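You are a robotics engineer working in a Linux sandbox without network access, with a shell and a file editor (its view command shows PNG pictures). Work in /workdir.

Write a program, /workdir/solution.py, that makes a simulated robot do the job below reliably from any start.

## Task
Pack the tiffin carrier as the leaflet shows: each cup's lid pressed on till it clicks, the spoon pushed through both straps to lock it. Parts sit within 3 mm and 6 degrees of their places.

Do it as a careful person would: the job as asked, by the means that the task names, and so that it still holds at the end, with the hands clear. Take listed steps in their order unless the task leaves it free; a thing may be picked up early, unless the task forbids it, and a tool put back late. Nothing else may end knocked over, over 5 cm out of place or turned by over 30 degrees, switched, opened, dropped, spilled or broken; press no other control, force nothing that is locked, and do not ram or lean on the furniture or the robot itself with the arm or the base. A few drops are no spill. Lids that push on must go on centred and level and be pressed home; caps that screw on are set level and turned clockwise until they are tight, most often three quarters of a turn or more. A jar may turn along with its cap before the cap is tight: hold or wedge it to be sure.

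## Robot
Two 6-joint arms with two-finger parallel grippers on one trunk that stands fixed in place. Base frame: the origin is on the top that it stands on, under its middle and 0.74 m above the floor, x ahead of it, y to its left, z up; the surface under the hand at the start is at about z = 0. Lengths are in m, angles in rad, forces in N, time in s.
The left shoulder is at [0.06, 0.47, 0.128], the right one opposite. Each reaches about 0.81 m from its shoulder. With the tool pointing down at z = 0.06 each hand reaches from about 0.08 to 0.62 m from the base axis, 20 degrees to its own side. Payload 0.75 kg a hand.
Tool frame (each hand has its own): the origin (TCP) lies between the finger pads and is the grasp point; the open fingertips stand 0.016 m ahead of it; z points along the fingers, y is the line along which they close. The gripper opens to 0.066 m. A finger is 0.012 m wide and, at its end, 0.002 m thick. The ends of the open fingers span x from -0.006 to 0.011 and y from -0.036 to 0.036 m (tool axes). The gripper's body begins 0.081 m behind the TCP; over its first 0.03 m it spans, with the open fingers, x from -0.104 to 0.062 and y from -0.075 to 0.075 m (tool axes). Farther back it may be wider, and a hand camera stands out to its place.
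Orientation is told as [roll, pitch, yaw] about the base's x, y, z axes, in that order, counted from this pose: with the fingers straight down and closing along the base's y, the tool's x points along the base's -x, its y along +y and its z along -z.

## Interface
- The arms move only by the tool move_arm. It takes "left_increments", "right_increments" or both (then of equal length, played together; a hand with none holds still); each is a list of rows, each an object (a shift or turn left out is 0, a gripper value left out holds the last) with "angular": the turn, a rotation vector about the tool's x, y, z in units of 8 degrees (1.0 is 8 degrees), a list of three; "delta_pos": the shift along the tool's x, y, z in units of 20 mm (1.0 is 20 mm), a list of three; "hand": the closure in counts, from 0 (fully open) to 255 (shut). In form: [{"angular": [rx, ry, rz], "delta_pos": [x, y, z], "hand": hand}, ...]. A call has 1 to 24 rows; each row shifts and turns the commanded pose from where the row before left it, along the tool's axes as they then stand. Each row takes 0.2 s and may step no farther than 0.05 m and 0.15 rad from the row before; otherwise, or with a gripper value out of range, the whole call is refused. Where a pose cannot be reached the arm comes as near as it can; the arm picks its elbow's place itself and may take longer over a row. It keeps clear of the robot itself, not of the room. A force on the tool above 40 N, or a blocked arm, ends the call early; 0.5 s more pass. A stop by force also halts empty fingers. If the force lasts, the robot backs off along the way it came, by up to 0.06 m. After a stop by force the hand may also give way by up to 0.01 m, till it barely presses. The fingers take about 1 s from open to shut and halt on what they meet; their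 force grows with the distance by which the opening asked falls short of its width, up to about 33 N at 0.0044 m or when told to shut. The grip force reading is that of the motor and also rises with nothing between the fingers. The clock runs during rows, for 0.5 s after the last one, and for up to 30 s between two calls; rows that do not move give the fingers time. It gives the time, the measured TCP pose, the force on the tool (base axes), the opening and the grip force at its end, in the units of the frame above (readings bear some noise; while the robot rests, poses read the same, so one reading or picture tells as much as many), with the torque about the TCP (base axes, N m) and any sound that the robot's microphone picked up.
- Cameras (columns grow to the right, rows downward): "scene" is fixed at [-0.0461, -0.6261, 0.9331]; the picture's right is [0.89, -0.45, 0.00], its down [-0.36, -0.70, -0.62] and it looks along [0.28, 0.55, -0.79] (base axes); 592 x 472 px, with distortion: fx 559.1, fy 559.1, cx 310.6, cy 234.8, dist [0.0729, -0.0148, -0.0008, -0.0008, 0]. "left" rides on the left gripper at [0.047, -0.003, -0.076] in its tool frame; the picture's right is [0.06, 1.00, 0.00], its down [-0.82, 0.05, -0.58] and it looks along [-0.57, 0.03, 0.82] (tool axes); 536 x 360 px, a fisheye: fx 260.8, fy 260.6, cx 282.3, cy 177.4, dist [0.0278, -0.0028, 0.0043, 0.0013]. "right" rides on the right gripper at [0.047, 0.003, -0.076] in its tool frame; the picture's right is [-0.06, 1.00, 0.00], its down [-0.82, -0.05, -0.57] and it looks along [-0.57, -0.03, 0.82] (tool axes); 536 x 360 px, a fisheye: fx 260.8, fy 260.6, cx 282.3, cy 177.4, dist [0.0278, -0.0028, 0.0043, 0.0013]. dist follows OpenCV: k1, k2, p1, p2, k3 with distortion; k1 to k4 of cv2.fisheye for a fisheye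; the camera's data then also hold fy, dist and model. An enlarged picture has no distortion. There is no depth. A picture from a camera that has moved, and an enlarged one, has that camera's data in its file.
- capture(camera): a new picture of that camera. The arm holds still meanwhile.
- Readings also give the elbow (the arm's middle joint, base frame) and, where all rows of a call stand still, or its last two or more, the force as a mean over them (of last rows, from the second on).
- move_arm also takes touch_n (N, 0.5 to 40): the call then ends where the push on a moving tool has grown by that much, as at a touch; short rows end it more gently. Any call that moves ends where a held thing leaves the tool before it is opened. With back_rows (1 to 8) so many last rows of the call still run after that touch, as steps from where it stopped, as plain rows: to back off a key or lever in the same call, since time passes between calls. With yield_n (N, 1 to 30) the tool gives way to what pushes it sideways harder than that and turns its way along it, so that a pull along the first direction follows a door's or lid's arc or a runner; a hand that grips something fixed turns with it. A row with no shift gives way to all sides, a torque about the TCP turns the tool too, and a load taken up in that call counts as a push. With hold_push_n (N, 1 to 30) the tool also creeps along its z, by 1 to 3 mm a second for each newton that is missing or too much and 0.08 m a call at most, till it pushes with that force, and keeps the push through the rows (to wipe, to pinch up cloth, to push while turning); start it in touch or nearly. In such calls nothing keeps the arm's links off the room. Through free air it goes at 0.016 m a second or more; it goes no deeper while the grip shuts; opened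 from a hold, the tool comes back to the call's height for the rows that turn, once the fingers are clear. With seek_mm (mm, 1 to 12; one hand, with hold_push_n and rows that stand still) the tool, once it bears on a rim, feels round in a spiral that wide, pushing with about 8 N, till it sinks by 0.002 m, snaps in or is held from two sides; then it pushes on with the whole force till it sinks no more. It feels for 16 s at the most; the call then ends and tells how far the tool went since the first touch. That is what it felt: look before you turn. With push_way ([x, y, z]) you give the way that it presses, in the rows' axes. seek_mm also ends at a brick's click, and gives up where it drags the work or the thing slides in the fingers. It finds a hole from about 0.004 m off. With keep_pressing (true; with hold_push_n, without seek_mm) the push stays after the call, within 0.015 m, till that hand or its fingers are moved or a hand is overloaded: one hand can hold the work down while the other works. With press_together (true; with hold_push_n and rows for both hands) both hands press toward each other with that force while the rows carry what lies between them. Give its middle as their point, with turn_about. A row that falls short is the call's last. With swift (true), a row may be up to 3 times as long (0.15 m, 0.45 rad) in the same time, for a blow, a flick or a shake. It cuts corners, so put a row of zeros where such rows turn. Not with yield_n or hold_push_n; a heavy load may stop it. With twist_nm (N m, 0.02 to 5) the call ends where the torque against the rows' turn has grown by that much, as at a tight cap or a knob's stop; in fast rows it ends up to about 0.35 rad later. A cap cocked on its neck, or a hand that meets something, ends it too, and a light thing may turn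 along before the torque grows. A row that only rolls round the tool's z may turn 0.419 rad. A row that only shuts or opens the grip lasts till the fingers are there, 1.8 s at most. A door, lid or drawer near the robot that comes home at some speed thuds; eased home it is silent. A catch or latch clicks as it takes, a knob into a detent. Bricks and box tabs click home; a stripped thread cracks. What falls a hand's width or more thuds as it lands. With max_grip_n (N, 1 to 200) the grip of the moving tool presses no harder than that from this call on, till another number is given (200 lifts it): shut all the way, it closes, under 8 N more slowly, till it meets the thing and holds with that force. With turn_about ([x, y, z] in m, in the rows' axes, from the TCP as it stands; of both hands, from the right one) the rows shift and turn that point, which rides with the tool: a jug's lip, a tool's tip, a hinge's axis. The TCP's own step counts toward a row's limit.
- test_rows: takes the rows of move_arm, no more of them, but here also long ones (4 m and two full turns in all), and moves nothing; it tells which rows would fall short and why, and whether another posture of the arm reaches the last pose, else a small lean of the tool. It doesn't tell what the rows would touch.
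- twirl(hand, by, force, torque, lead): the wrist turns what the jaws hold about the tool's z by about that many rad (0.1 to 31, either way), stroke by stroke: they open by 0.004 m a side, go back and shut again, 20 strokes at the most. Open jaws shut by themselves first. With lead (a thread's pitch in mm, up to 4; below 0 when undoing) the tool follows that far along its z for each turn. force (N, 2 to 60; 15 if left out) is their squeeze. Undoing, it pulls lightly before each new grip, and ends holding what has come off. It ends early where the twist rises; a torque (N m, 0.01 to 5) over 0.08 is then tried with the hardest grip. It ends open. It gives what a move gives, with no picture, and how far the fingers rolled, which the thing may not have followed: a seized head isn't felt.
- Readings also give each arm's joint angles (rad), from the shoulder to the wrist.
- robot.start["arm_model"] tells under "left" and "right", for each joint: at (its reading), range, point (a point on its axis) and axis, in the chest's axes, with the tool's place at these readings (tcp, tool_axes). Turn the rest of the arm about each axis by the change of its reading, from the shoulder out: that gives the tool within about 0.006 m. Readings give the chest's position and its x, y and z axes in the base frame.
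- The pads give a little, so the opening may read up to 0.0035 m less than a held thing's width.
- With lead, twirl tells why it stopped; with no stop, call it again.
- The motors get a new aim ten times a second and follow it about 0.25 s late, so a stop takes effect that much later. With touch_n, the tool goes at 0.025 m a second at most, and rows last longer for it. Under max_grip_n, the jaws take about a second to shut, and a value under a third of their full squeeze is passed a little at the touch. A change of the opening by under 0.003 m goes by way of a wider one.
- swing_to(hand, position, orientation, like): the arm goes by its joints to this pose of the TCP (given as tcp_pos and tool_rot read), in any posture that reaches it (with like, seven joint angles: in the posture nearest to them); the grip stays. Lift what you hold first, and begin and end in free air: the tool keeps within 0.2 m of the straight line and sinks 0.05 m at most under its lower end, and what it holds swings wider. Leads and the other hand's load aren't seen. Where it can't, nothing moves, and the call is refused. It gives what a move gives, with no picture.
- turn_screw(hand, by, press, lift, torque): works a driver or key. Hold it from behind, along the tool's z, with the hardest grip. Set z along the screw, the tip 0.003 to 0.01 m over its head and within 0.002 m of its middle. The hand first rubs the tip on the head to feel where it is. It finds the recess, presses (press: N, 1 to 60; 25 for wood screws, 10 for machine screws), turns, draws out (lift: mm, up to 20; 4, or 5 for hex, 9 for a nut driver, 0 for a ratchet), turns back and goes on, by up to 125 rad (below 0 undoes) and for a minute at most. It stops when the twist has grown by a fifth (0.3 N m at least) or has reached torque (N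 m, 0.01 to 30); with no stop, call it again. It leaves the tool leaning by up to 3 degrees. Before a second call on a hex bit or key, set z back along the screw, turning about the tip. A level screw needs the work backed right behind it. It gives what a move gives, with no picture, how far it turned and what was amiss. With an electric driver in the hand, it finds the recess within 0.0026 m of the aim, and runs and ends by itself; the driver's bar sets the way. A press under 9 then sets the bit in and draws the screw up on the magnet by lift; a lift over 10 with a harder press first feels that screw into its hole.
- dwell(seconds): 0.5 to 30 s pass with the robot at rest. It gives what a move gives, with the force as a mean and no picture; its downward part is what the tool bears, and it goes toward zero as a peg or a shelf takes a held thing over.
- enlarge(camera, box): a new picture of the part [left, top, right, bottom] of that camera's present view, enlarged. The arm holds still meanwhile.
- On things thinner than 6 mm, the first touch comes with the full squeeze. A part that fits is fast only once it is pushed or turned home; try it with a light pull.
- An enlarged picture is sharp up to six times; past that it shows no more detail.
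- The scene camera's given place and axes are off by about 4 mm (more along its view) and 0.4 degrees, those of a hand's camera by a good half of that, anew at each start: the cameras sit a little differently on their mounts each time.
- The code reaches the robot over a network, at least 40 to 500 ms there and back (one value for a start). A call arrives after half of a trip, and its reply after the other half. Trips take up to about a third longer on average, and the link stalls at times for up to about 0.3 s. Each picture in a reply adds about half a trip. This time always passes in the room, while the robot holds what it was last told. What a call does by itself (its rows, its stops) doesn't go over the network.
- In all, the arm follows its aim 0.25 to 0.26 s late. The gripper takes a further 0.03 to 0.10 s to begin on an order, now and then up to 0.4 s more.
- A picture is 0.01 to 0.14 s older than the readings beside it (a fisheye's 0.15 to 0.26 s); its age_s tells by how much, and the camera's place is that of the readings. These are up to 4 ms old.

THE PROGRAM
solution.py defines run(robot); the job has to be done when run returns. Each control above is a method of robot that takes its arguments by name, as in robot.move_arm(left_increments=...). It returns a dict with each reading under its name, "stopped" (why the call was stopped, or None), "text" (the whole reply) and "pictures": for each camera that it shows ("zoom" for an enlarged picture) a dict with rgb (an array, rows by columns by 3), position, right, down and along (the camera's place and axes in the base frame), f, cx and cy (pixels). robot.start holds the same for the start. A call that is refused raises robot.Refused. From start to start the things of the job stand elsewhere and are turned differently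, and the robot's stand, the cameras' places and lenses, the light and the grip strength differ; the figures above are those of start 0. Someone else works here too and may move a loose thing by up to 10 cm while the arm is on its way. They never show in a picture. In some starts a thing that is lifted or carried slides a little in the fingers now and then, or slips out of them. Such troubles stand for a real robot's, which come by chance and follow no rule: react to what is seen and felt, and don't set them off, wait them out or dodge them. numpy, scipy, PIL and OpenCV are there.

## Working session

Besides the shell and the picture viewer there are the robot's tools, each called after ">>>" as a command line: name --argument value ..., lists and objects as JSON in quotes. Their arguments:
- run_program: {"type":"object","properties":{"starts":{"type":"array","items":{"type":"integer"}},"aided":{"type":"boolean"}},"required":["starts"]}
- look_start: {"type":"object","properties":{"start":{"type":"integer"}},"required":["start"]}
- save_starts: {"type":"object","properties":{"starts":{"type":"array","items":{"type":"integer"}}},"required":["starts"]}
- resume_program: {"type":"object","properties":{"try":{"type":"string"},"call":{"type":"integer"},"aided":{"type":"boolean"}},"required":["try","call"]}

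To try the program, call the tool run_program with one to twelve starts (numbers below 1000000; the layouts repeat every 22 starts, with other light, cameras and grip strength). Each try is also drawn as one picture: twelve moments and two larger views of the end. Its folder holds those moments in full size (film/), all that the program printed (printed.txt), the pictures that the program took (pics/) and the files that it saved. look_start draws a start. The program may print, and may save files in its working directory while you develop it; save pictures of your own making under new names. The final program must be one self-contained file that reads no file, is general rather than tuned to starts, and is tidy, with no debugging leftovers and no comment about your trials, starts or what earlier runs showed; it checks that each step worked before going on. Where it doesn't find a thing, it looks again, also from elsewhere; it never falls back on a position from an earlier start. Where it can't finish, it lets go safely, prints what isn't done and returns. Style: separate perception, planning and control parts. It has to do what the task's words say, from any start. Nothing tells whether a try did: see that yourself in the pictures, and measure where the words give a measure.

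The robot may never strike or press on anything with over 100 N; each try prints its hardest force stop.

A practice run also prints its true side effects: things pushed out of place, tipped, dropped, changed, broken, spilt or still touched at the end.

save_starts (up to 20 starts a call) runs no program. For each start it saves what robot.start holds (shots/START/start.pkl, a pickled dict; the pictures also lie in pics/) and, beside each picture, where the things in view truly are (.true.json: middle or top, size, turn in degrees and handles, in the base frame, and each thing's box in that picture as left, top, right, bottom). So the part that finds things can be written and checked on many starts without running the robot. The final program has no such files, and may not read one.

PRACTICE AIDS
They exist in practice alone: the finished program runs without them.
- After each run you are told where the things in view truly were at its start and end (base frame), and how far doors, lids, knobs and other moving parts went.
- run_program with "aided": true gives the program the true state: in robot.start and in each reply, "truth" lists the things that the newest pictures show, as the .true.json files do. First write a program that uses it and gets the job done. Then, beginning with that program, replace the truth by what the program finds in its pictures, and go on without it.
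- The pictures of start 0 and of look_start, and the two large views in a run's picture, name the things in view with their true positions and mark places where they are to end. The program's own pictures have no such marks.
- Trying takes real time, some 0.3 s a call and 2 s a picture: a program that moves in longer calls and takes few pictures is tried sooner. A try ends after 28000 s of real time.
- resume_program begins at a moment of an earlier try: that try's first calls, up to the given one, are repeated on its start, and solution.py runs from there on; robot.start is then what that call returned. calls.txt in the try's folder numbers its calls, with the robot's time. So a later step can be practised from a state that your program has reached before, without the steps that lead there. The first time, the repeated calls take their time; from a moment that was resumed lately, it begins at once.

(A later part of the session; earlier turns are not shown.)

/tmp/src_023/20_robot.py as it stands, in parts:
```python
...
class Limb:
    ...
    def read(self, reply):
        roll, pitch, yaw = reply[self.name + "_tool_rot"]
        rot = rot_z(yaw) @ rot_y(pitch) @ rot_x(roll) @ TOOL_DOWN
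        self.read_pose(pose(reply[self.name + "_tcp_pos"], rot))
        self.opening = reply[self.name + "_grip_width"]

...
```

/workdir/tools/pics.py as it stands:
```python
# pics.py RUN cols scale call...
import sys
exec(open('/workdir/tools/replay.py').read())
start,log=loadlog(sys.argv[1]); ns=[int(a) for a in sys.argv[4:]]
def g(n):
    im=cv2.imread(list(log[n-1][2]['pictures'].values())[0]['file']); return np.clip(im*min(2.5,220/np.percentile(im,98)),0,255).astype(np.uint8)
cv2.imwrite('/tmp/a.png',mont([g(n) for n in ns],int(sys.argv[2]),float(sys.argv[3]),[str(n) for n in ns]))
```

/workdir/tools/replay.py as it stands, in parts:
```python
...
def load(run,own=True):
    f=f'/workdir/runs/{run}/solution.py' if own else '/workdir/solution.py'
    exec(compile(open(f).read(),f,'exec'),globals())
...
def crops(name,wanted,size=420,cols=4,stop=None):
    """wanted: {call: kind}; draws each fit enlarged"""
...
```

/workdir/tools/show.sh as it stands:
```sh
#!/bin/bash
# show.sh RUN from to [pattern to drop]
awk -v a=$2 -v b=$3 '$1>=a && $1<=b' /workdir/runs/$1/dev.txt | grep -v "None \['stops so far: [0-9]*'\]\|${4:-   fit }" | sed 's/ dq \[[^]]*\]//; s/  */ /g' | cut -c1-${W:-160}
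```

```bash
cd /workdir; tools/show.sh 024_start118 470 560
```

```text
470 631 press [-0. -0. -2.] off [ 0.8 0.5 0.5 -1.8 -4.5 0.4] F [1.5, -1.8, 5.5]
472 634 grip 8.0 -> 8.5 0.1
473 636 mv l [374 276 209] miss [-0.7 0.6 1.7] F [1.8, -0.2, 0.2]
475 636 see chutney cup True n 138 147 q l46/s66 sur 0 0 [ 6.9 -1.7 3.9] [-14.7 15. 0.7] err [9.6 9.4 3. ] tilt 20.7/0
475 636 see frame True n 339 2052 q l53/l52/l55/l54/l53/s72/s76 sur 1 0 [-0.1 -0.1 -0. ] [ 0. -0. 0.1] err [-0.8 7.5 -0.3] yaw -0.3 tilt 0.1/0
475 636 see empty tier True n 307 652 q l54/l54/s71/s76 sur 1 1 [ 0. -0.1 -0. ] [ 0. -0. -0.] err [-2. 6.9 -0.1] yaw -0.4 tilt 0.2/0
475 636 AT chutney cup True [5.6 5.7 4.4] [-20.7 -3.1 0.6] 
475 636 == plan chutney cup at [364. 256.] by left cost 0.6/0.0 w 3 lean 16 cpu 0
477 644 mv l [367 292 239] miss [ 0.5 0.9 -0.1] F [0.1, 0.9, -1.5]
478 645 grip 66.0 -> 66.0 0.1
479 645 see chutney cup True n 65 q l77 sur 0 [-13.9 -4.5 1.7] [0.4 0.4 1.4] err [-4.2 4.7 4.8] tilt 20.8/0
480 648 mv l [341 267 197] miss [0.1 0.1 0.2] F [0.3, -0.9, -1.0]
481 648 see chutney cup True n 134 q l43/l45/l48 sur 1 [-0.1 -0.2 -0.2] [0.1 0. 1.1] err [-4.4 4.6 4.6] tilt 20.7/0
482 650 mv l [338 267 177] miss [ 2.7 -0.6 3.8] F [14.0, -5.3, 9.2]
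483 652 mv l [337 267 174] miss [ 2.5 -0.2 3.7] F [5.6, -2.0, 2.1]
484 654 mv l [336 268 174] miss [2. 0.2 3.3] F [7.8, -2.2, 6.0]
485 655 mv l [336 268 173] miss [1.5 0.3 2.4] F [3.4, 1.2, 2.2]
486 656 mv l [336 268 173] miss [1.5 0.5 2. ] F [1.9, 0.6, 1.7]
487 658 mv l [336 268 172] miss [1.5 0.6 1.2] F [1.4, 0.0, 0.6]
488 659 grip 0.0 -> 0.0 23.0
489 660 grip 16.0 -> 15.6 0.0
489 660 ** SETBACK the fingers missed it
489 660 == plan chutney cup at [350. 252.] by left cost 0.3/0.0 w 3 lean -12 cpu 0
490 663 mv l [334 267 231] miss [-1.1 -0.9 -0.6] F [8.4, -1.8, 4.2]
493 671 mv l [402 280 227] miss [-0.1 0.1 -2.2] F [10.0, -2.3, 4.9]
494 674 grip 66.0 -> 65.6 0.1
495 674 see chutney cup True n 72 q l47/l47/l42 sur 7 [-5.5 -3.6 0.2] [ 0. -0.1 0.9] err [-5. 1.9 4.8] tilt 20.6/0
496 676 mv l [384 258 182] miss [-2.2 -1.7 -2.5] F [-3.6, 0.5, -3.6]
497 676 see chutney cup True n 134 q l50/l50/l55 sur 1 [ 0.1 -0.1 0.1] [ 0.1 -0. 0.6] err [-5. 1.9 4.9] tilt 20.6/0
498 679 mv l [379 260 160] miss [-0.5 0.9 -1.6] F [1.7, 0.6, -0.5]
499 680 mv l [379 259 160] miss [-0. 0.1 0.6] F [4.1, -1.5, 2.2]
500 681 grip 0.0 -> 4.4 29.1
501 684 mv l [378 258 239] miss [-0.9 -0.5 -1.5] F [1.8, -0.4, -0.7]
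502 684 see chutney cup True n 150 q l87 sur 0 [ 4.8 7.7 -5.2] [ 14.5 -10.9 -3. ] err [-1.5 6.1 -1.1] tilt 3.5/3
504 687 mv l [382 258 248] miss [-1.4 -0.7 -1.6] F [-5.3, 2.1, -7.7]
506 687 see chutney cup True n 154 170 q l82/l82/s81/s80 sur 0 1 [0. 0.4 0.6] [-0. 0.1 0.5] err [-1.8 6.7 0.5] tilt 0.3/0
506 687 see frame True n 74 1648 q l49/l92/s49/s72 sur 54 17 [-2.6 -2.1 0.1] [-0. -0. -1.9] err [-1.4 7.4 -0.3] yaw -0.2 tilt 0.0/0
506 687 see empty tier True n 63 450 q l96/l96/s55/s65 sur 2 5 [-0.4 0.2 -0. ] [-0. -0.1 0.1] err [-1. 6. -0.1] yaw -0.2 tilt 0.3/0
506 687 AT chutney cup True [ 0.8 2.7 87.4] [-0.3 0.2 -0. ] 
507 690 mv l [378 256 229] miss [-1.4 -0.2 -0.4] F [-4.5, 2.6, -4.7]
509 690 see chutney cup True n 153 177 q l82/l82/s80/s80 sur 0 1 [-0. 0. 0.2] [-0. 0.1 -0.3] err [-1.5 6.2 0.3] tilt 0.4/0
509 690 see frame True n 115 1748 q l89/l89/s71/s73 sur 1 2 [ 0.2 -0.1 0. ] [-0. -0. 0.] err [-1.6 7.4 -0.2] yaw -0.1 tilt 0.0/0
509 690 see empty tier True n 114 477 q l91/l90/s63/s74 sur 1 4 [-0.2 0.1 0. ] [ 0. -0. 0.] err [-1.1 6. -0.1] yaw -0.1 tilt 0.3/0
509 690 AT chutney cup True [-0.9 -0.9 67.4] [-0.1 0.2 -0. ] 
510 693 mv l [380 258 196] miss [ 0.6 0.9 -2.4] F [0.8, -0.4, -3.6]
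512 693 see chutney cup True n 154 145 q l85/l85/s72/s72 sur 1 0 [-0.1 -0. 0.1] [-0.1 0.1 -0.6] err [-1.5 6.3 0.5] tilt 0.3/0
512 693 see frame True n 117 1797 q l95/l94/s68/s72 sur 2 3 [ 0.2 -0.1 0. ] [-0. 0. -0.1] err [-1.5 7.4 -0.2] yaw -0.1 tilt 0.1/0
512 693 see empty tier True n 117 497 q l94/l96/s63/s73 sur 2 3 [-0.2 0.1 0. ] [ 0. -0. 0.] err [-1.1 6.1 -0.1] yaw -0.2 tilt 0.3/0
512 693 AT chutney cup True [-0.5 1.1 34.6] [-0.3 0.3 -0. ] 
513 696 mv l [379 255 183] miss [ 0.3 -1.5 1.6] F [7.7, -4.1, 4.6]
515 696 see chutney cup True n 154 111 q l87/l87/s73/s80 sur 1 2 [-0. 0. 0.1] [-0. -0. -0.4] err [-1.5 6.9 0.1] tilt 0.7/1
515 696 see frame True n 149 1770 q l89/l89/s69/s73 sur 2 3 [ 0.1 -0.2 0. ] [-0. 0. -0.] err [-1.5 7.4 -0.2] yaw -0.1 tilt 0.1/0
515 696 see empty tier True n 129 482 q l95/l95/s66/s78 sur 2 3 [-0.2 0.1 0. ] [ 0. -0. 0.] err [-1.2 6. -0. ] yaw -0.2 tilt 0.3/0
515 696 AT chutney cup True [ 1.6 -0.1 21.3] [ 0.3 -0.3 -0. ] 
516 699 mv l [378 257 164] miss [-0.5 0.2 -2.7] F [-1.4, 1.4, -5.8]
518 699 see chutney cup True n 155 q l82/l84 sur 1 [-0.1 -0.1 0. ] [-0.1 0.1 -0.4] err [-1.5 6.4 -0.1] tilt 0.4/0
518 699 see frame True n 126 1758 q l88/l91/s69/s72 sur 3 1 [0.1 0. 0. ] [-0. -0. -0.] err [-1.5 7.4 -0.1] yaw -0.1 tilt 0.1/0
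518 699 see empty tier True n 96 466 q l96/l97/s66/s77 sur 1 2 [-0.1 0. 0. ] [ 0. -0. 0.] err [-1.2 6.1 -0. ] yaw -0.1 tilt 0.4/0
518 699 AT chutney cup True [-0.3 -0.3 3.1] [-0.1 0.2 -0. ] 
519 701 mv l [378 257 166] miss [-0.5 -0.2 -0.7] F [6.2, -2.1, 1.8]
520 702 mv l [379 258 161] miss [ 0.1 0.6 -0. ] F [4.9, -0.5, 2.9]
522 702 see chutney cup True n 153 q l83/l85 sur 2 [-0.2 -0.1 0.1] [-0.1 0.3 -0.3] err [-0.7 6. -0.3] tilt 0.3/1
522 702 see frame True n 114 1755 q l85/l86/s69/s73 sur 2 3 [ 0.2 -0.1 0. ] [ 0. 0. -0.] err [-1.4 7.3 -0.1] yaw -0.1 tilt 0.1/0
522 702 see empty tier True n 87 465 q l92/l92/s65/s77 sur 1 3 [-0.1 0. -0. ] [ 0. -0. 0.] err [-1.1 6. -0. ] yaw -0.1 tilt 0.4/0
522 702 AT chutney cup True [-0.4 0.7 -0.1] [-0.1 0.2 -0. ] 
523 704 press [-0. -0. -2.] off [ 0.6 -0.2 -0.4 -4. -0.8 -4.4] F [12.0, -3.4, 15.8]
525 707 grip 8.0 -> 8.2 0.3
526 709 mv l [379 257 206] miss [-0.4 -0.3 0.3] F [9.1, -4.1, 5.2]
528 709 see chutney cup True n 165 143 q l46/s60 sur 0 0 [ 6.2 -1.7 3.7] [-13.8 17.4 0.8] err [10.3 9.2 2.2] tilt 22.0/0
528 709 see frame True n 301 1908 q l56/l56/l57/l58/l59/s72/s72 sur 0 0 [ 0.1 -0.2 0. ] [ 0. -0. -0.] err [-1.4 7.1 -0.1] yaw -0.1 tilt 0.1/0
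528 709 see empty tier True n 300 605 q l57/l56/s69/s74 sur 0 2 [-0.2 0.1 -0. ] [ 0. -0. 0.] err [-1.2 5.9 -0. ] yaw -0.1 tilt 0.4/0
528 709 AT chutney cup True [5.3 4.5 3.6] [-22.3 -1.7 0.3] 
528 709 == plan chutney cup at [359. 254.] by left cost 0.5/0.0 w 3 lean 16 cpu 0
531 719 mv l [366 288 241] miss [-0.4 -0.6 2.4] F [7.2, -2.2, 5.0]
532 722 grip 66.0 -> 66.0 0.0
533 722 see chutney cup True n 64 q l82 sur 0 [-16.6 -3.3 -0.6] [ -0.7 -0.7 -14.5] err [-5.7 4.7 1.6] tilt 21.7/0
534 725 mv l [339 269 193] miss [-0.6 -0.2 -1. ] F [3.9, -2.8, -0.3]
535 725 see chutney cup True n 126 q l44/l53/l53 sur 7 [ 0.7 0. -0.4] [0.6 0.5 3.2] err [-5. 4.9 1.2] tilt 21.9/0
536 727 mv l [336 271 174] miss [1.8 0.7 4. ] F [3.7, -0.4, 2.8]
537 729 mv l [336 271 170] miss [2. 0.2 2.9] F [9.2, -1.5, 6.5]
538 730 mv l [335 271 170] miss [1.5 0.1 2.7] F [3.9, 1.0, 3.0]
539 732 mv l [335 271 169] miss [1.2 0.7 1.1] F [-3.1, 4.5, -2.4]
540 733 mv l [335 271 169] miss [1.3 0.7 1.1] F [3.4, 1.0, 2.1]
541 734 mv l [334 271 168] miss [0.5 0.5 0.7] F [3.5, 1.0, 1.2]
542 735 grip 0.0 -> 2.0 29.3
543 737 !! move_arm stopped in row 4 (left hand): the held thing left the tool; the commanded pose is now the measured one ['stopped in row 4 (left hand): the h
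543 737 ** SETBACK the arm stopped in row 4 (left hand): the held thing left the tool; the commanded pose is now the measured one
544 738 grip 0.0 -> 0.0 22.6
545 740 mv l [332 269 243] miss [-0.9 -0.8 -1.5] F [7.0, -3.1, 3.6]
545 740 ** SETBACK it has slipped out of the fingers
549 746 mv l [301 469 307] miss [ 0.7 -0.9 -2.6] F [0.0, -0.2, -1.5]
560 751 mv l [301 469 308] miss [ 1. -0.7 -1.7] F [3.9, 0.1, 4.6]
```

```bash
cd /workdir; tools/show.sh 024_start118 455 475; cat tools/replay.py; sed -n 200,269p src/30_vision.py
```

```text
455 615 see chutney cup True n 128 182 q l90/l91/s79/s78 sur 0 1 [-0.1 0.2 0. ] [0.1 0.1 0. ] err [-1.9 5.8 0.6] tilt 0.2/0
455 615 see frame True n 158 1831 q l79/l77/s74/s72 sur 1 0 [-0.1 -0.1 0. ] [0. 0. 0.1] err [-0.6 7.6 -0.4] yaw 0.6 tilt 0.1/0
455 615 see empty tier True n 136 484 q l88/l88/s68/s67 sur 1 1 [-0. -0.1 0.1] [ 0. -0. -0.1] err [-1.8 7.1 -0.2] yaw 0.4 tilt 0.1/0
455 615 AT chutney cup True [-0.2 1.4 68.6] [0.1 0. 0. ] 
456 618 mv l [374 275 200] miss [ 0. -0.2 0.9] F [1.2, -1.4, -0.7]
458 618 see chutney cup True n 128 151 q l92/l93/s75/s75 sur 0 0 [-0. 0. -0.] [ 0. 0.1 -0.1] err [-1.8 6.8 -0.2] tilt 0.1/0
458 618 see frame True n 168 1910 q l78/l75/s74/s74 sur 2 0 [-0.2 0. 0. ] [ 0. -0. -0.] err [-0.8 7.6 -0.4] yaw 0.6 tilt 0.1/0
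458 618 see empty tier True n 138 510 q l86/l86/s62/s66 sur 1 1 [-0.1 -0.1 0. ] [ 0. -0. -0.1] err [-2. 7. -0.2] yaw 0.3 tilt 0.1/0
458 618 AT chutney cup True [ 0.4 0.2 37.9] [-0. 0. -0.] 
459 621 mv l [372 277 182] miss [-1.4 1.6 0.1] F [-3.1, 2.9, -3.3]
461 621 see chutney cup True n 128 102 q l95/l95/s79/s78 sur 0 1 [ 0.1 0. -0. ] [ 0. -0.1 -0.1] err [-1.8 6.7 -0.2] tilt 0.4/0
461 621 see frame True n 202 1892 q l77/l79/s74/s73 sur 2 0 [0. 0.1 0. ] [ 0. -0. -0.] err [-0.8 7.7 -0.3] yaw 0.5 tilt 0.1/0
461 621 see empty tier True n 158 493 q l85/l85/s62/s70 sur 2 2 [0. 0. 0.] [ 0. -0. -0.] err [-2. 7.1 -0.2] yaw 0.3 tilt 0.2/0
461 621 AT chutney cup True [-2.3 -0.3 20. ] [0.2 0.2 0. ] 
462 623 mv l [374 275 182] miss [0.1 0.1 0.3] F [-4.6, 2.1, -5.1]
463 625 mv l [373 275 168] miss [-0.7 0.1 0.8] F [0.4, -0.8, -2.2]
465 625 see chutney cup True n 128 42 q l83/l83/s66/s68 sur 0 2 [0. 0. 0.1] [ 0.1 0. -0.1] err [-1.1 7.1 -0.6] tilt 0.4/0
465 625 see frame True n 249 1895 q l65/l69/s73/s73 sur 9 0 [-0. -0.1 0. ] [ 0. -0. -0.5] err [-0.8 7.6 -0.3] yaw 0.0 tilt 0.1/0
465 625 see empty tier True n 140 483 q l90/l90/s65/s76 sur 1 2 [-0. -0.1 0. ] [ 0. -0. -0.] err [-2. 7. -0.2] yaw -0.1 tilt 0.2/0
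465 625 AT chutney cup True [-0.5 -0.7 6.6] [0.1 0.2 0. ] 
466 627 mv l [374 275 162] miss [ 0.4 -0.7 0.3] F [6.4, -3.4, 1.3]
468 627 see chutney cup True n 128 q l78/l79 sur 0 [-0. 0. -0.] [ 0.1 0.1 -0.1] err [-0.9 6.5 0.1] tilt 0.4/0
468 627 see frame True n 235 1893 q l67/l75/s74/s74 sur 7 0 [0.1 0.1 0. ] [ 0. -0. -0.3] err [-0.8 7.6 -0.3] yaw -0.3 tilt 0.1/0
468 627 see empty tier True n 134 479 q l89/l89/s67/s76 sur 1 2 [0. 0. 0.] [ 0. -0. -0.] err [-1.9 7.1 -0.1] yaw -0.4 tilt 0.2/0
468 627 AT chutney cup True [ 1. -0.3 0.3] [0.1 0.2 0. ] 
469 629 mv l [374 276 162] miss [0.4 0.2 0.6] F [-1.3, 1.4, -3.8]
470 631 press [-0. -0. -2.] off [ 0.8 0.5 0.5 -1.8 -4.5 0.4] F [1.5, -1.8, 5.5]
472 634 grip 8.0 -> 8.5 0.1
473 636 mv l [374 276 209] miss [-0.7 0.6 1.7] F [1.8, -0.2, 0.2]
475 636 see chutney cup True n 138 147 q l46/s66 sur 0 0 [ 6.9 -1.7 3.9] [-14.7 15. 0.7] err [9.6 9.4 3. ] tilt 20.7/0
475 636 see frame True n 339 2052 q l53/l52/l55/l54/l53/s72/s76 sur 1 0 [-0.1 -0.1 -0. ] [ 0. -0. 0.1] err [-0.8 7.5 -0.3] yaw -0.3 tilt 0.1/0
475 636 see empty tier True n 307 652 q l54/l54/s71/s76 sur 1 1 [ 0. -0.1 -0. ] [ 0. -0. -0.] err [-2. 6.9 -0.1] yaw -0.4 tilt 0.2/0
475 636 AT chutney cup True [5.6 5.7 4.4] [-20.7 -3.1 0.6] 
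475 636 == plan chutney cup at [364. 256.] by left cost 0.6/0.0 w 3 lean 16 cpu 0
# replays a try's replies through its own program (or the present one); use: exec(open(..).read()) then play(run, ...)
import sys,pickle,json,glob,numpy as np,cv2
sys.path.insert(0,'/workdir/tools')
from mont import mont
class Halt(BaseException): pass
def load(run,own=True):
    f=f'/workdir/runs/{run}/solution.py' if own else '/workdir/solution.py'
    exec(compile(open(f).read(),f,'exec'),globals())
def loadlog(run):
    start,log=pickle.load(open(f'/workdir/runs/{run}/log.pkl','rb'))
    files=sorted((f for f in glob.glob(f'/workdir/runs/{run}/pics/*.png') if '/000_' not in f),key=lambda f:int(f.split('/')[-1].split('_')[0])); k=0
    for name,kw,d in log:
        for c,p in d['pictures'].items(): p['file']=files[k] if k<len(files) else None; k+=1
    return start,log
def withrgb(p):
    im=cv2.imdecode(p['png'],1) if 'png' in p else cv2.imread(p['file'])
    return dict(p,rgb=im[...,::-1].copy())
class Replay:
    class Refused(Exception): pass
    def __init__(s,run,stop=None):
        s.start,s.log=loadlog(run); s.i=0; s.stop=stop or len(s.log)
    def __getattr__(s,name):
        def f(**kw):
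            if s.i>=s.stop: raise Halt()
            n,k,d=s.log[s.i]
            if n!=name: print('DIVERGED at',s.i,n,name); raise Halt()
            s.i+=1
            return dict(d,pictures={c:withrgb(p) for c,p in d['pictures'].items()})
        return f
def dots(im,uv,col=(0,255,255),k=1,r=12):
    for u in uv:
        if abs(u).max()<5000: cv2.circle(im,(int((u[0]+.5)*k*16-8),int((u[1]+.5)*k*16-8)),r,col,-1,cv2.LINE_AA,4)
def bgr(rgb,k=1,gain=1.0): return cv2.resize(np.clip(rgb[...,::-1]*float(gain),0,255).astype(np.uint8),None,fx=k,fy=k,interpolation=cv2.INTER_CUBIC if k>=1 else cv2.INTER_AREA)
def play(name,stop=None,show=(),k=1.4,cols=2):
    ims={}; keep={}
    def hook(picture,anchor,fit):
        n=len(DEV.log); keep['picture']=picture
        if n in show:
            if n not in ims: ims[n]=bgr(picture.rgb,k,min(2.5,200/np.percentile(picture.rgb,97)))
            px=fit.projection(fit.delta)[0]
            dots(ims[n],px[fit.hits>0],(0,255,255),k); dots(ims[n],px[fit.hits==0],(255,0,255),k)
    DEV.hook=hook; DEV.log=[]; DEV.lines=[]
    init=Handler.__init__
    def g(s,*a): init(s,*a); keep['P']=s
    Handler.__init__=g
    try: run(Replay(name,stop or (max(show) if show else None)))
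    except Halt: pass
    Handler.__init__=init
    if ims: cv2.imwrite('/workdir/v/a.png',mont(list(ims.values()),min(cols,len(ims)),1,[str(n) for n in ims]))
    return keep
def crops(name,wanted,size=420,cols=4,stop=None):
    """wanted: {call: kind}; draws each fit enlarged"""
    ims=[];labels=[]
    def hook(picture,anchor,fit):
        n=len(DEV.log)
        if getattr(anchor,'kind','-')==wanted.get(n):
            px=fit.projection(fit.delta)[0]; c=(px.min(0)+px.max(0))/2; h=np.ptp(px,axis=0).max()*.58; k=size/2/h
            im=cv2.warpAffine(picture.rgb,np.c_[np.eye(2)*k,size/2-c*k],(size,size),flags=cv2.INTER_CUBIC); im=bgr(im,1,min(3,220/np.percentile(im,99)))
            q=(px-c)*k+size/2; dots(im,q[fit.hits>0],(0,255,255),1,16); dots(im,q[fit.hits==0],(255,0,255),1,16); ims.append(im); labels.append('%d q%.2f'%(n,fit.quality))
    DEV.hook=hook; DEV.log=[]; DEV.lines=[]
    try: run(Replay(name,max(wanted)))
    except Halt: pass
    cv2.imwrite('/workdir/v/a.png',mont(ims,min(cols,len(ims)),1,labels))
        return pixels, normals, np.concatenate([by_shift, np.cross(arms[:, None], by_shift)], axis=2)

    def search(self):
        """Tries deltas drawn from the doubt, narrowing down on ever finer edge maps."""
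        random = np.random.default_rng(0)
        root = np.linalg.cholesky(self.doubt)
        some = random.permutation(len(self.samples))[:220]
        pixels, normals, slopes = (a[some] for a in self.projection(self.delta))
        across = np.einsum("ni,nij->nj", normals, slopes) @ root
        powers, axes = np.linalg.eigh(across.T @ across / len(across))
        reach = np.sqrt(np.maximum(powers, 1e-9))
        if reach[-1] < 0.7 * self.tolerance:
            return
        root = root @ axes
        low = np.maximum(pixels.min(axis=0) - 6 * reach[-1] - 12, -12)
        high = np.minimum(pixels.max(axis=0) + 6 * reach[-1] + 12, self.picture.lens.size + 12)
        finest = 1.5 * self.tolerance
        cell, best = max(finest, reach[-1] / 4), np.zeros(6)
        trials = np.r_[[best], 1.4 * random.normal(size=(1500, 6))]
        for _ in range(8):
            edges = EdgeMap(self.picture.spots, self.picture.normals, self.picture.weights, low, high, cell)
            for width in (1.0, 0.5):
                moved = pixels + ((trials - best) @ (slopes @ root).reshape(-1, 6).T).reshape(len(trials), -1, 2)
                scores = edges.support(moved, normals).mean(axis=1) - 0.004 * (trials ** 2).sum(axis=1)
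                elite = trials[np.argsort(-scores)[:24]]
                steps = random.normal(size=(480, 6)) * np.minimum(0.6, width * cell / reach)
                trials = np.r_[elite, np.repeat(elite, 20, axis=0) + steps]
            best = trials[0]
            self.delta = root @ best
            if cell <= finest:
                break
            cell = max(finest, cell / 1.7)
            pixels, normals, slopes = (a[some] for a in self.projection(self.delta))

    def offsets(self, pixels, normals, window):
        """The distance along each normal to the nearest edge of like direction, or inf."""
        picture = self.picture
        gaps, found = picture.tree.query(pixels, k=8, distance_upper_bound=window + 0.7)
        found = np.minimum(found, len(picture.spots) - 1)
        alike = abs(np.einsum("nkj,nj->nk", picture.normals[found], normals)) > 0.92
        costs = np.where(alike, gaps + 2 * self.tolerance * (1 - picture.weights[found]), np.inf)
        chosen = found[np.arange(len(found)), costs.argmin(axis=1)]
        along = ((picture.spots[chosen] - pixels) * normals).sum(axis=1)
        return np.where(np.isfinite(costs.min(axis=1)), along, np.inf), picture.weights[chosen]

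    def refine(self):
        """Robust least squares, with the outline's apparent swelling as a seventh unknown."""
        prior = np.zeros((7, 7))
        prior[:6, :6] = np.linalg.inv(self.doubt)
        prior[6, 6] = (0.5 * self.tolerance) ** -2
        state = np.r_[self.delta, 0]
        for window in np.array([4, 3, 3, 2.5, 2.5]) * self.tolerance:
            pixels, normals, slopes = self.projection(state[:6])
            offsets, strengths = self.offsets(pixels + normals * state[6], normals, window)
            met = np.isfinite(offsets)
            design = np.c_[np.einsum("ni,nij->nj", normals, slopes), np.ones(len(met))][met]
            weights = strengths[met] / (self.tolerance ** 2 + offsets[met] ** 2) / (1 + met.sum() / self.INDEPENDENT)
            information = design.T @ (design * weights[:, None])
            pull = design.T @ (weights * offsets[met]) + information @ state
            state = np.linalg.solve(information + prior, pull)
        self.delta = state[:6]
        self.hits = (abs(offsets) < 1.6 * self.tolerance) * np.minimum(1, 1.5 * strengths)
        self.quality = self.hits.mean()
        coupling = information[:6, 6] / (information[6, 6] + prior[6, 6])
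        powers, axes = np.linalg.eigh(information[:6, :6] - np.outer(coupling, information[6, :6]))
        roots = np.sqrt(np.maximum(powers, 1e-3))
        self.rows = axes.T * roots[:, None]
        self.values = axes.T @ (pull[:6] - coupling * pull[6]) / roots
```

```bash
cd /workdir; python3 tools/pics.py 024_start118 2 1.3 474 475
```

```text
(no output)
```

View /tmp/a.png

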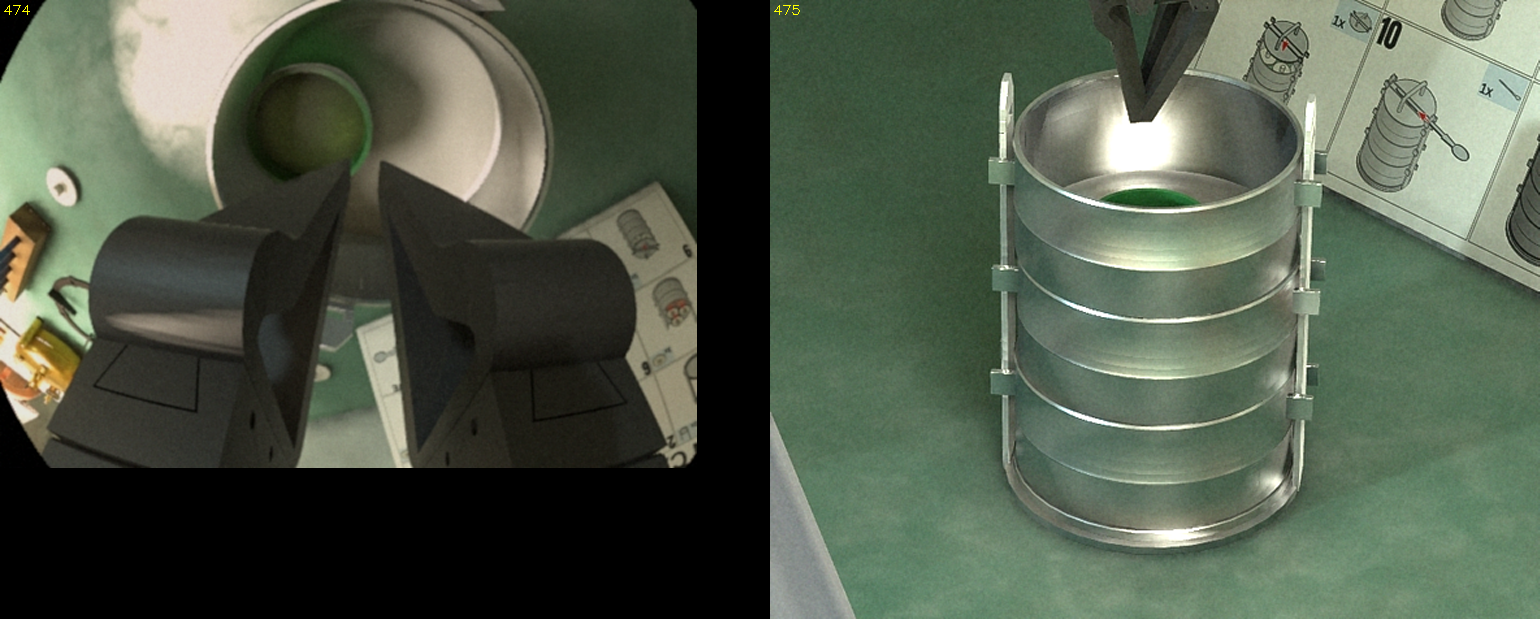

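```bash
cd /workdir; export OMP_NUM_THREADS=1 OPENBLAS_NUM_THREADS=1; cat > /tmp/c.py <<'EOF'
exec(open('/workdir/tools/replay.py').read())
load('024_start118'); crops('024_start118',{475:'chutney cup'},size=380,cols=4)
EOF
time python3 /tmp/c.py; sed -n 1,203p src/10_shapes.py | grep -n "cup" -A6 | head -40
```

```text
187:    "pickle cup": CUP,
188:    "chutney cup": CUP,
189-    "lid": Shape(Tube(0, 26.8, 4.8, 8.8), Tube(0, 24.5, 0, 5, drawn=False), Tube(0, 6.1, 8.5, 20.4)),
190-    "cover": cover(),
191-    "spoon": spoon(),
192-    "rack": rack(),
193-    "leaflet": Shape(Hull([(x + thick, y, z) for x, z in ((0, 0), (148, 260)) for y in (-208, 208)
194-                           for thick in (0, 2)]), box((0, 189), (-208, 208), (0, 1))),
--
197:ROUND = ("pickle cup", "chutney cup", "lid")
198:KIT = {"frame": 1, "rice tier": 1, "empty tier": 2, "pickle cup": 3, "chutney cup": 3, "lid": 6,
199-       "cover": 1, "spoon": 1, "leaflet": 1, "rack": 1}
200:WEIGHTS = {"rice tier": 2.0, "empty tier": 1.0, "pickle cup": 0.3, "chutney cup": 0.3, "lid": 0.1,
201-           "cover": 0.7, "spoon": 0.3}
202-
203-
real	0m56.273s
user	0m56.027s
sys	0m0.212s
```

View /workdir/v/a.png

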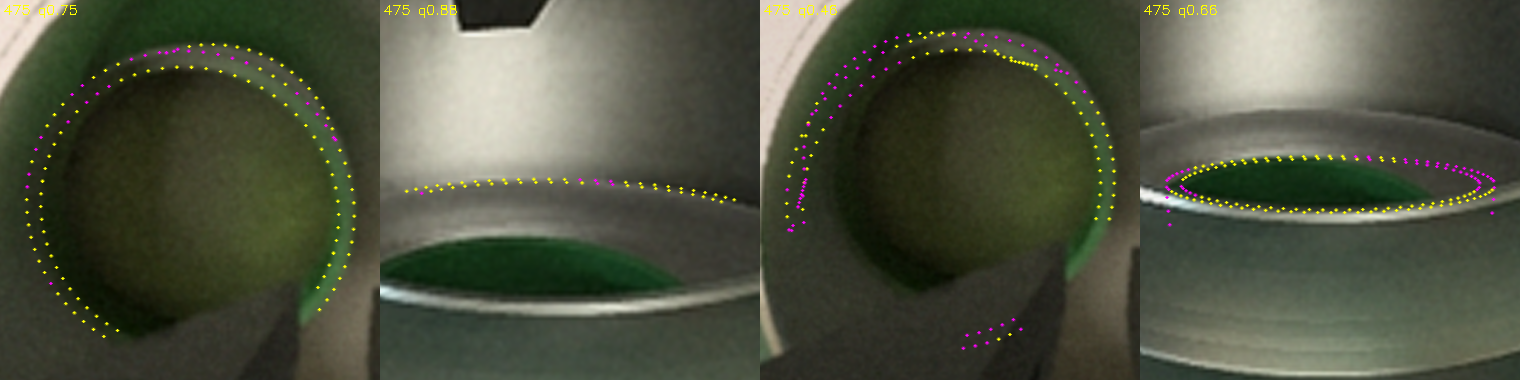

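```bash
cd /workdir; for s in 121 111 115 128; do echo "--- $s"; grep "SETBACK\|!!\|stroke" runs/024_start$s/dev.txt | grep -v "heard: snap" | cut -c1-200; done; grep "== plan spoon" runs/024_start121/dev.txt | head -8;  grep "== plan pickle" runs/024_start111/dev.txt
```

```text
--- 121
205   297 == stroke [681.3  25.1] [ 582.8 -173.8] yaw 127 cpu 7
294   474   !! move_arm stopped in row 13 (left hand): the held thing left the tool; the commanded pose is now the measured one ['heard: thud', 'stopped in row 13 (left hand): the held thing left the 
294   474 ** SETBACK the arm stopped in row 13 (left hand): the held thing left the tool; the commanded pose is now the measured one
294   474 ** SETBACK it has slipped out of the fingers
906  1385 ** SETBACK it does not go in
963  1447 ** SETBACK the frame has been moved
1034  1527 ** SETBACK it does not go in
1140  1664 ** SETBACK it does not go in
1216  1754 ** SETBACK it does not go in
1289  1837 ** SETBACK it does not go in
1392  1971 ** SETBACK it does not go in
1460  2046 ** SETBACK it does not go in
1536  2131 ** SETBACK it does not go in
1642  2266 ** SETBACK it does not go in
1699  2332 ** SETBACK it has turned in the fingers
--- 111
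 88   139 ** SETBACK its lugs are elsewhere than they seemed
226   341 ** SETBACK it does not go in
297   422 ** SETBACK it does not go in
367   502 ** SETBACK it does not go in
--- 115
188   253 ** SETBACK its lugs are elsewhere than they seemed
529   761 ** SETBACK its lugs are elsewhere than they seemed
930  1398   !! move_arm stopped in row 8 (right hand): the arm was blocked (upper arm on something outside); the commanded pose is now the measured one ['the right upper arm leant on something, up to 
930  1398 ** SETBACK the arm stopped in row 8 (right hand): the arm was blocked (upper arm on something outside); the commanded pose is now the measured one
931  1399   !! swing_to None ['the right upper arm leant on something, up to 34 N', 'hardest press of base, trunk or arm so far: 52 N']
932  1402   !! move_arm None ['the right upper arm leant on something, up to 27 N', 'hardest press of base, trunk or arm so far: 52 N']
933  1403   !! move_arm None ['hardest press of base, trunk or arm so far: 52 N']
935  1407   !! move_arm None ['hardest press of base, trunk or arm so far: 52 N']
937  1409   !! move_arm None ['hardest press of base, trunk or arm so far: 52 N']
938  1410   !! move_arm None ['hardest press of base, trunk or arm so far: 52 N']
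939  1412   !! move_arm None ['hardest press of base, trunk or arm so far: 52 N']
940  1414   !! move_arm None ['hardest press of base, trunk or arm so far: 52 N']
942  1415   !! swing_to None ['hardest press of base, trunk or arm so far: 52 N']
943  1420   !! move_arm None ['hardest press of base, trunk or arm so far: 52 N']
944  1424   !! move_arm None ['hardest press of base, trunk or arm so far: 52 N']
947  1429   !! move_arm None ['hardest press of base, trunk or arm so far: 52 N']
948  1433   !! move_arm None ['hardest press of base, trunk or arm so far: 52 N']
951  1436   !! move_arm None ['hardest press of base, trunk or arm so far: 52 N']
954  1439   !! move_arm None ['hardest press of base, trunk or arm so far: 52 N']
957  1441   !! move_arm None ['hardest press of base, trunk or arm so far: 52 N']
958  1442   !! move_arm None ['hardest press of base, trunk or arm so far: 52 N']
959  1443   !! move_arm None ['hardest press of base, trunk or arm so far: 52 N']
960  1446   !! move_arm None ['hardest press of base, trunk or arm so far: 52 N']
963  1448   !! swing_to None ['hardest press of base, trunk or arm so far: 52 N']
964  1453   !! move_arm None ['hardest press of base, trunk or arm so far: 52 N']
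965  1457   !! move_arm None ['hardest press of base, trunk or arm so far: 52 N']
966  1462   !! move_arm None ['hardest press of base, trunk or arm so far: 52 N']
967  1462   !! swing_to None ['hardest press of base, trunk or arm so far: 52 N']
968  1468   !! move_arm None ['hardest press of base, trunk or arm so far: 52 N']
970  1471   !! move_arm None ['hardest press of base, trunk or arm so far: 52 N']
971  1472   !! move_arm None ['hardest press of base, trunk or arm so far: 52 N']
973  1475   !! move_arm None ['hardest press of base, trunk or arm so far: 52 N']
975  1478   !! move_arm None ['hardest press of base, trunk or arm so far: 52 N']
976  1479   !! move_arm None ['hardest press of base, trunk or arm so far: 52 N']
977  1480   !! move_arm None ['hardest press of base, trunk or arm so far: 52 N']
978  1483   !! move_arm None ['hardest press of base, trunk or arm so far: 52 N']
980  1485   !! swing_to None ['hardest press of base, trunk or arm so far: 52 N']
981  1490   !! move_arm None ['hardest press of base, trunk or arm so far: 52 N']
984  1493   !! move_arm None ['hardest press of base, trunk or arm so far: 52 N']
987  1497   !! move_arm None ['hardest press of base, trunk or arm so far: 52 N']
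990  1500   !! move_arm None ['hardest press of base, trunk or arm so far: 52 N']
993  1503   !! move_arm None ['hardest press of base, trunk or arm so far: 52 N']
997  1506   !! move_arm None ['hardest press of base, trunk or arm so far: 52 N']
1000  1509   !! move_arm None ['hardest press of base, trunk or arm so far: 52 N']
1001  1510   !! move_arm None ['hardest press of base, trunk or arm so far: 52 N']
1002  1511   !! move_arm None ['hardest press of base, trunk or arm so far: 52 N']
1003  1512   !! move_arm None ['hardest press of base, trunk or arm so far: 52 N']
1004  1515   !! move_arm None ['hardest press of base, trunk or arm so far: 52 N']
1007  1517   !! swing_to None ['hardest press of base, trunk or arm so far: 52 N']
1008  1521   !! move_arm None ['hardest press of base, trunk or arm so far: 52 N']
1009  1525   !! move_arm None ['hardest press of base, trunk or arm so far: 52 N']
1011  1529   !! move_arm None ['hardest press of base, trunk or arm so far: 52 N']
1012  1531   !! move_arm None ['hardest press of base, trunk or arm so far: 52 N']
1014  1534   !! move_arm None ['hardest press of base, trunk or arm so far: 52 N']
1016  1536   !! move_arm None ['hardest press of base, trunk or arm so far: 52 N']
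1017  1538   !! move_arm None ['hardest press of base, trunk or arm so far: 52 N']
1018  1539   !! move_arm None ['hardest press of base, trunk or arm so far: 52 N']
1019  1541   !! move_arm None ['hardest press of base, trunk or arm so far: 52 N']
1021  1543   !! swing_to None ['hardest press of base, trunk or arm so far: 52 N']
1022  1547   !! move_arm None ['hardest press of base, trunk or arm so far: 52 N']
1023  1551   !! move_arm None ['hardest press of base, trunk or arm so far: 52 N']
1026  1553   !! move_arm None ['hardest press of base, trunk or arm so far: 52 N']
1029  1556   !! move_arm None ['hardest press of base, trunk or arm so far: 52 N']
1030  1558   !! move_arm None ['hardest press of base, trunk or arm so far: 52 N']
1033  1561   !! move_arm None ['hardest press of base, trunk or arm so far: 52 N']
1036  1563   !! move_arm None ['hardest press of base, trunk or arm so far: 52 N']
1037  1565   !! move_arm None ['hardest press of base, trunk or arm so far: 52 N']
1040  1567   !! move_arm None ['hardest press of base, trunk or arm so far: 52 N']
1043  1570   !! move_arm None ['hardest press of base, trunk or arm so far: 52 N']
1044  1571   !! move_arm None ['hardest press of base, trunk or arm so far: 52 N']
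1045  1572   !! move_arm None ['hardest press of base, trunk or arm so far: 52 N']
1046  1575   !! move_arm None ['hardest press of base, trunk or arm so far: 52 N']
1049  1580   !! swing_to None ['hardest press of base, trunk or arm so far: 52 N']
1050  1584   !! move_arm None ['hardest press of base, trunk or arm so far: 52 N']
1051  1585   !! swing_to None ['hardest press of base, trunk or arm so far: 52 N']
1052  1590   !! move_arm None ['hardest press of base, trunk or arm so far: 52 N']
1053  1594   !! move_arm None ['hardest press of base, trunk or arm so far: 52 N']
1055  1598   !! move_arm None ['hardest press of base, trunk or arm so far: 52 N']
1056  1600   !! move_arm None ['hardest press of base, trunk or arm so far: 52 N']
1058  1603   !! move_arm None ['hardest press of base, trunk or arm so far: 52 N']
1060  1605   !! move_arm None ['hardest press of base, trunk or arm so far: 52 N']
1061  1607   !! move_arm None ['hardest press of base, trunk or arm so far: 52 N']
1062  1608   !! move_arm None ['hardest press of base, trunk or arm so far: 52 N']
1063  1610   !! move_arm None ['hardest press of base, trunk or arm so far: 52 N']
1064  1611   !! move_arm None ['hardest press of base, trunk or arm so far: 52 N']
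1065  1613   !! move_arm None ['hardest press of base, trunk or arm so far: 52 N']
1067  1614   !! swing_to None ['hardest press of base, trunk or arm so far: 52 N']
1068  1618   !! move_arm None ['hardest press of base, trunk or arm so far: 52 N']
1069  1622   !! move_arm None ['hardest press of base, trunk or arm so far: 52 N']
1072  1626   !! move_arm None ['hardest press of base, trunk or arm so far: 52 N']
1073  1629   !! move_arm None ['hardest press of base, trunk or arm so far: 52 N']
1076  1632   !! move_arm None ['hardest press of base, trunk or arm so far: 52 N']
1079  1635   !! move_arm None ['hardest press of base, trunk or arm so far: 52 N']
1082  1637   !! move_arm None ['hardest press of base, trunk or arm so far: 52 N']
1083  1638   !! move_arm None ['hardest press of base, trunk or arm so far: 52 N']
1084  1639   !! move_arm None ['hardest press of base, trunk or arm so far: 52 N']
1085  1641   !! move_arm None ['hardest press of base, trunk or arm so far: 52 N']
1088  1643   !! swing_to None ['hardest press of base, trunk or arm so far: 52 N']
1089  1648   !! move_arm None ['hardest press of base, trunk or arm so far: 52 N']
1090  1652   !! move_arm None ['hardest press of base, trunk or arm so far: 52 N']
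1091  1656   !! move_arm None ['hardest press of base, trunk or arm so far: 52 N']
1092  1657   !! swing_to None ['hardest press of base, trunk or arm so far: 52 N']
1093  1663   !! move_arm None ['hardest press of base, trunk or arm so far: 52 N']
1095  1666   !! move_arm None ['hardest press of base, trunk or arm so far: 52 N']
1096  1668   !! move_arm None ['hardest press of base, trunk or arm so far: 52 N']
1098  1671   !! move_arm None ['hardest press of base, trunk or arm so far: 52 N']
1100  1674   !! move_arm None ['hardest press of base, trunk or arm so far: 52 N']
1101  1675   !! move_arm None ['hardest press of base, trunk or arm so far: 52 N']
1102  1676   !! move_arm None ['hardest press of base, trunk or arm so far: 52 N']
1103  1678   !! move_arm None ['hardest press of base, trunk or arm so far: 52 N']
1104  1679   !! move_arm None ['hardest press of base, trunk or arm so far: 52 N']
1105  1680   !! move_arm None ['hardest press of base, trunk or arm so far: 52 N']
1106  1682   !! move_arm None ['hardest press of base, trunk or arm so far: 52 N']
1107  1684   !! move_arm None ['hardest press of base, trunk or arm so far: 52 N']
1109  1685   !! swing_to None ['hardest press of base, trunk or arm so far: 52 N']
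1110  1689   !! move_arm None ['hardest press of base, trunk or arm so far: 52 N']
1111  1693   !! move_arm None ['hardest press of base, trunk or arm so far: 52 N']
1114  1697   !! move_arm None ['hardest press of base, trunk or arm so far: 52 N']
1117  1700   !! move_arm None ['hardest press of base, trunk or arm so far: 52 N']
1120  1703   !! move_arm None ['hardest press of base, trunk or arm so far: 52 N']
1121  1705   !! move_arm None ['hardest press of base, trunk or arm so far: 52 N']
1124  1708   !! move_arm None ['hardest press of base, trunk or arm so far: 52 N']
1127  1712   !! move_arm None ['hardest press of base, trunk or arm so far: 52 N']
1130  1716   !! move_arm None ['hardest press of base, trunk or arm so far: 52 N']
1133  1719   !! move_arm None ['hardest press of base, trunk or arm so far: 52 N']
1136  1722   !! move_arm None ['hardest press of base, trunk or arm so far: 52 N']
1137  1724   !! move_arm None ['hardest press of base, trunk or arm so far: 52 N']
1140  1727   !! move_arm None ['hardest press of base, trunk or arm so far: 52 N']
1143  1730   !! move_arm None ['hardest press of base, trunk or arm so far: 52 N']
1146  1733   !! move_arm None ['hardest press of base, trunk or arm so far: 52 N']
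1147  1734   !! move_arm None ['hardest press of base, trunk or arm so far: 52 N']
1148  1736   !! move_arm None ['hardest press of base, trunk or arm so far: 52 N']
1149  1737   !! move_arm None ['hardest press of base, trunk or arm so far: 52 N']
1150  1739   !! move_arm None ['hardest press of base, trunk or arm so far: 52 N']
1151  1741   !! move_arm None ['hardest press of base, trunk or arm so far: 52 N']
1154  1744   !! move_arm None ['hardest press of base, trunk or arm so far: 52 N']
1157  1747   !! move_arm None ['hardest press of base, trunk or arm so far: 52 N']
1160  1750   !! move_arm None ['hardest press of base, trunk or arm so far: 52 N']
1163  1753   !! move_arm None ['hardest press of base, trunk or arm so far: 52 N']
1166  1756   !! move_arm None ['hardest press of base, trunk or arm so far: 52 N']
1169  1759   !! move_arm None ['hardest press of base, trunk or arm so far: 52 N']
1170  1761   !! move_arm None ['hardest press of base, trunk or arm so far: 52 N']
1172  1761 ** SETBACK the frame has been moved
1173  1764   !! move_arm None ['hardest press of base, trunk or arm so far: 52 N']
1174  1766   !! move_arm None ['hardest press of base, trunk or arm so far: 52 N']
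1175  1768   !! move_arm None ['hardest press of base, trunk or arm so far: 52 N']
1176  1770   !! move_arm None ['hardest press of base, trunk or arm so far: 52 N']
1177  1773   !! move_arm None ['hardest press of base, trunk or arm so far: 52 N']
1178  1775   !! move_arm None ['hardest press of base, trunk or arm so far: 52 N']
1179  1777   !! move_arm None ['hardest press of base, trunk or arm so far: 52 N']
1180  1779   !! move_arm None ['hardest press of base, trunk or arm so far: 52 N']
1181  1780   !! move_arm None ['hardest press of base, trunk or arm so far: 52 N']
1183  1782   !! swing_to None ['hardest press of base, trunk or arm so far: 52 N']
1184  1784   !! move_arm None ['hardest press of base, trunk or arm so far: 52 N']
1187  1788   !! move_arm None ['hardest press of base, trunk or arm so far: 52 N']
1190  1791   !! move_arm None ['hardest press of base, trunk or arm so far: 52 N']
1193  1794   !! move_arm None ['hardest press of base, trunk or arm so far: 52 N']
1194  1795   !! move_arm None ['hardest press of base, trunk or arm so far: 52 N']
1195  1797   !! move_arm None ['hardest press of base, trunk or arm so far: 52 N']
1198  1799   !! move_arm None ['hardest press of base, trunk or arm so far: 52 N']
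1201  1802   !! move_arm None ['hardest press of base, trunk or arm so far: 52 N']
1202  1804   !! move_arm None ['hardest press of base, trunk or arm so far: 52 N']
1205  1806   !! move_arm None ['hardest press of base, trunk or arm so far: 52 N']
1208  1809   !! move_arm None ['hardest press of base, trunk or arm so far: 52 N']
1209  1810   !! move_arm None ['hardest press of base, trunk or arm so far: 52 N']
1210  1812   !! move_arm None ['hardest press of base, trunk or arm so far: 52 N']
1213  1815   !! move_arm None ['hardest press of base, trunk or arm so far: 52 N']
1216  1819   !! move_arm None ['hardest press of base, trunk or arm so far: 52 N']
1219  1823   !! move_arm None ['hardest press of base, trunk or arm so far: 52 N']
1222  1826   !! move_arm None ['hardest press of base, trunk or arm so far: 52 N']
1223  1828   !! move_arm None ['hardest press of base, trunk or arm so far: 52 N']
1226  1831   !! move_arm None ['hardest press of base, trunk or arm so far: 52 N']
1227  1832   !! move_arm None ['hardest press of base, trunk or arm so far: 52 N']
1230  1836   !! move_arm None ['hardest press of base, trunk or arm so far: 52 N']
1231  1837   !! move_arm None ['hardest press of base, trunk or arm so far: 52 N']
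1234  1840   !! move_arm None ['hardest press of base, trunk or arm so far: 52 N']
1237  1843   !! move_arm None ['hardest press of base, trunk or arm so far: 52 N']
1238  1844   !! move_arm None ['hardest press of base, trunk or arm so far: 52 N']
1239  1845   !! move_arm None ['hardest press of base, trunk or arm so far: 52 N']
1240  1848   !! move_arm None ['hardest press of base, trunk or arm so far: 52 N']
1243  1850   !! swing_to None ['hardest press of base, trunk or arm so far: 52 N']
1244  1854   !! move_arm None ['hardest press of base, trunk or arm so far: 52 N']
1245  1857   !! move_arm None ['hardest press of base, trunk or arm so far: 52 N']
--- 128
 33    56 ** SETBACK it is not where it was
477   628 ** SETBACK it has turned in the fingers
911  1194 ** SETBACK it does not go in
205   297 == plan spoon at [498.   2.] by right cost 10.7/1.9 w 13 lean -28 RELAY [220. 200.] cpu 5
242   374 == plan spoon at [220. 198.] by left cost 5.7/3.0 w 13 lean -44 RELAY [551. -99.] cpu 0
829  1291 == plan spoon at [184. 164.] by left cost 1.1/0.0 w 13 lean 0 cpu 0
1058  1560 == plan spoon at [141.   2.] by left cost 1.1/0.0 w 13 lean 1 cpu 0
1313  1869 == plan spoon at [142.  -0.] by left cost 2.7/0.0 w 13 lean 0 cpu 0
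1561  2165 == plan spoon at [142.   2.] by left cost 1.2/0.0 w 13 lean 1 cpu 0
140   214 == plan pickle cup at [288. -85.] by right cost 6.0/1.3 w 54 lean -15 cpu 2
398   542 == plan pickle cup at [178. -81.] by left cost 3.5/0.8 w 3 lean -12 cpu 1
440   614 == plan pickle cup at [428. -63.] by right cost 6.0/0.0 w 3 lean -0 RELAY [220. -80.] cpu 6
478   689 == plan pickle cup at [219. -79.] by left cost 2.9/1.6 w 3 lean -24 cpu 1
520   759 == plan pickle cup at [ 658. -285.] by right cost 3.6/1.6 w 3 lean -24 cpu 0
```

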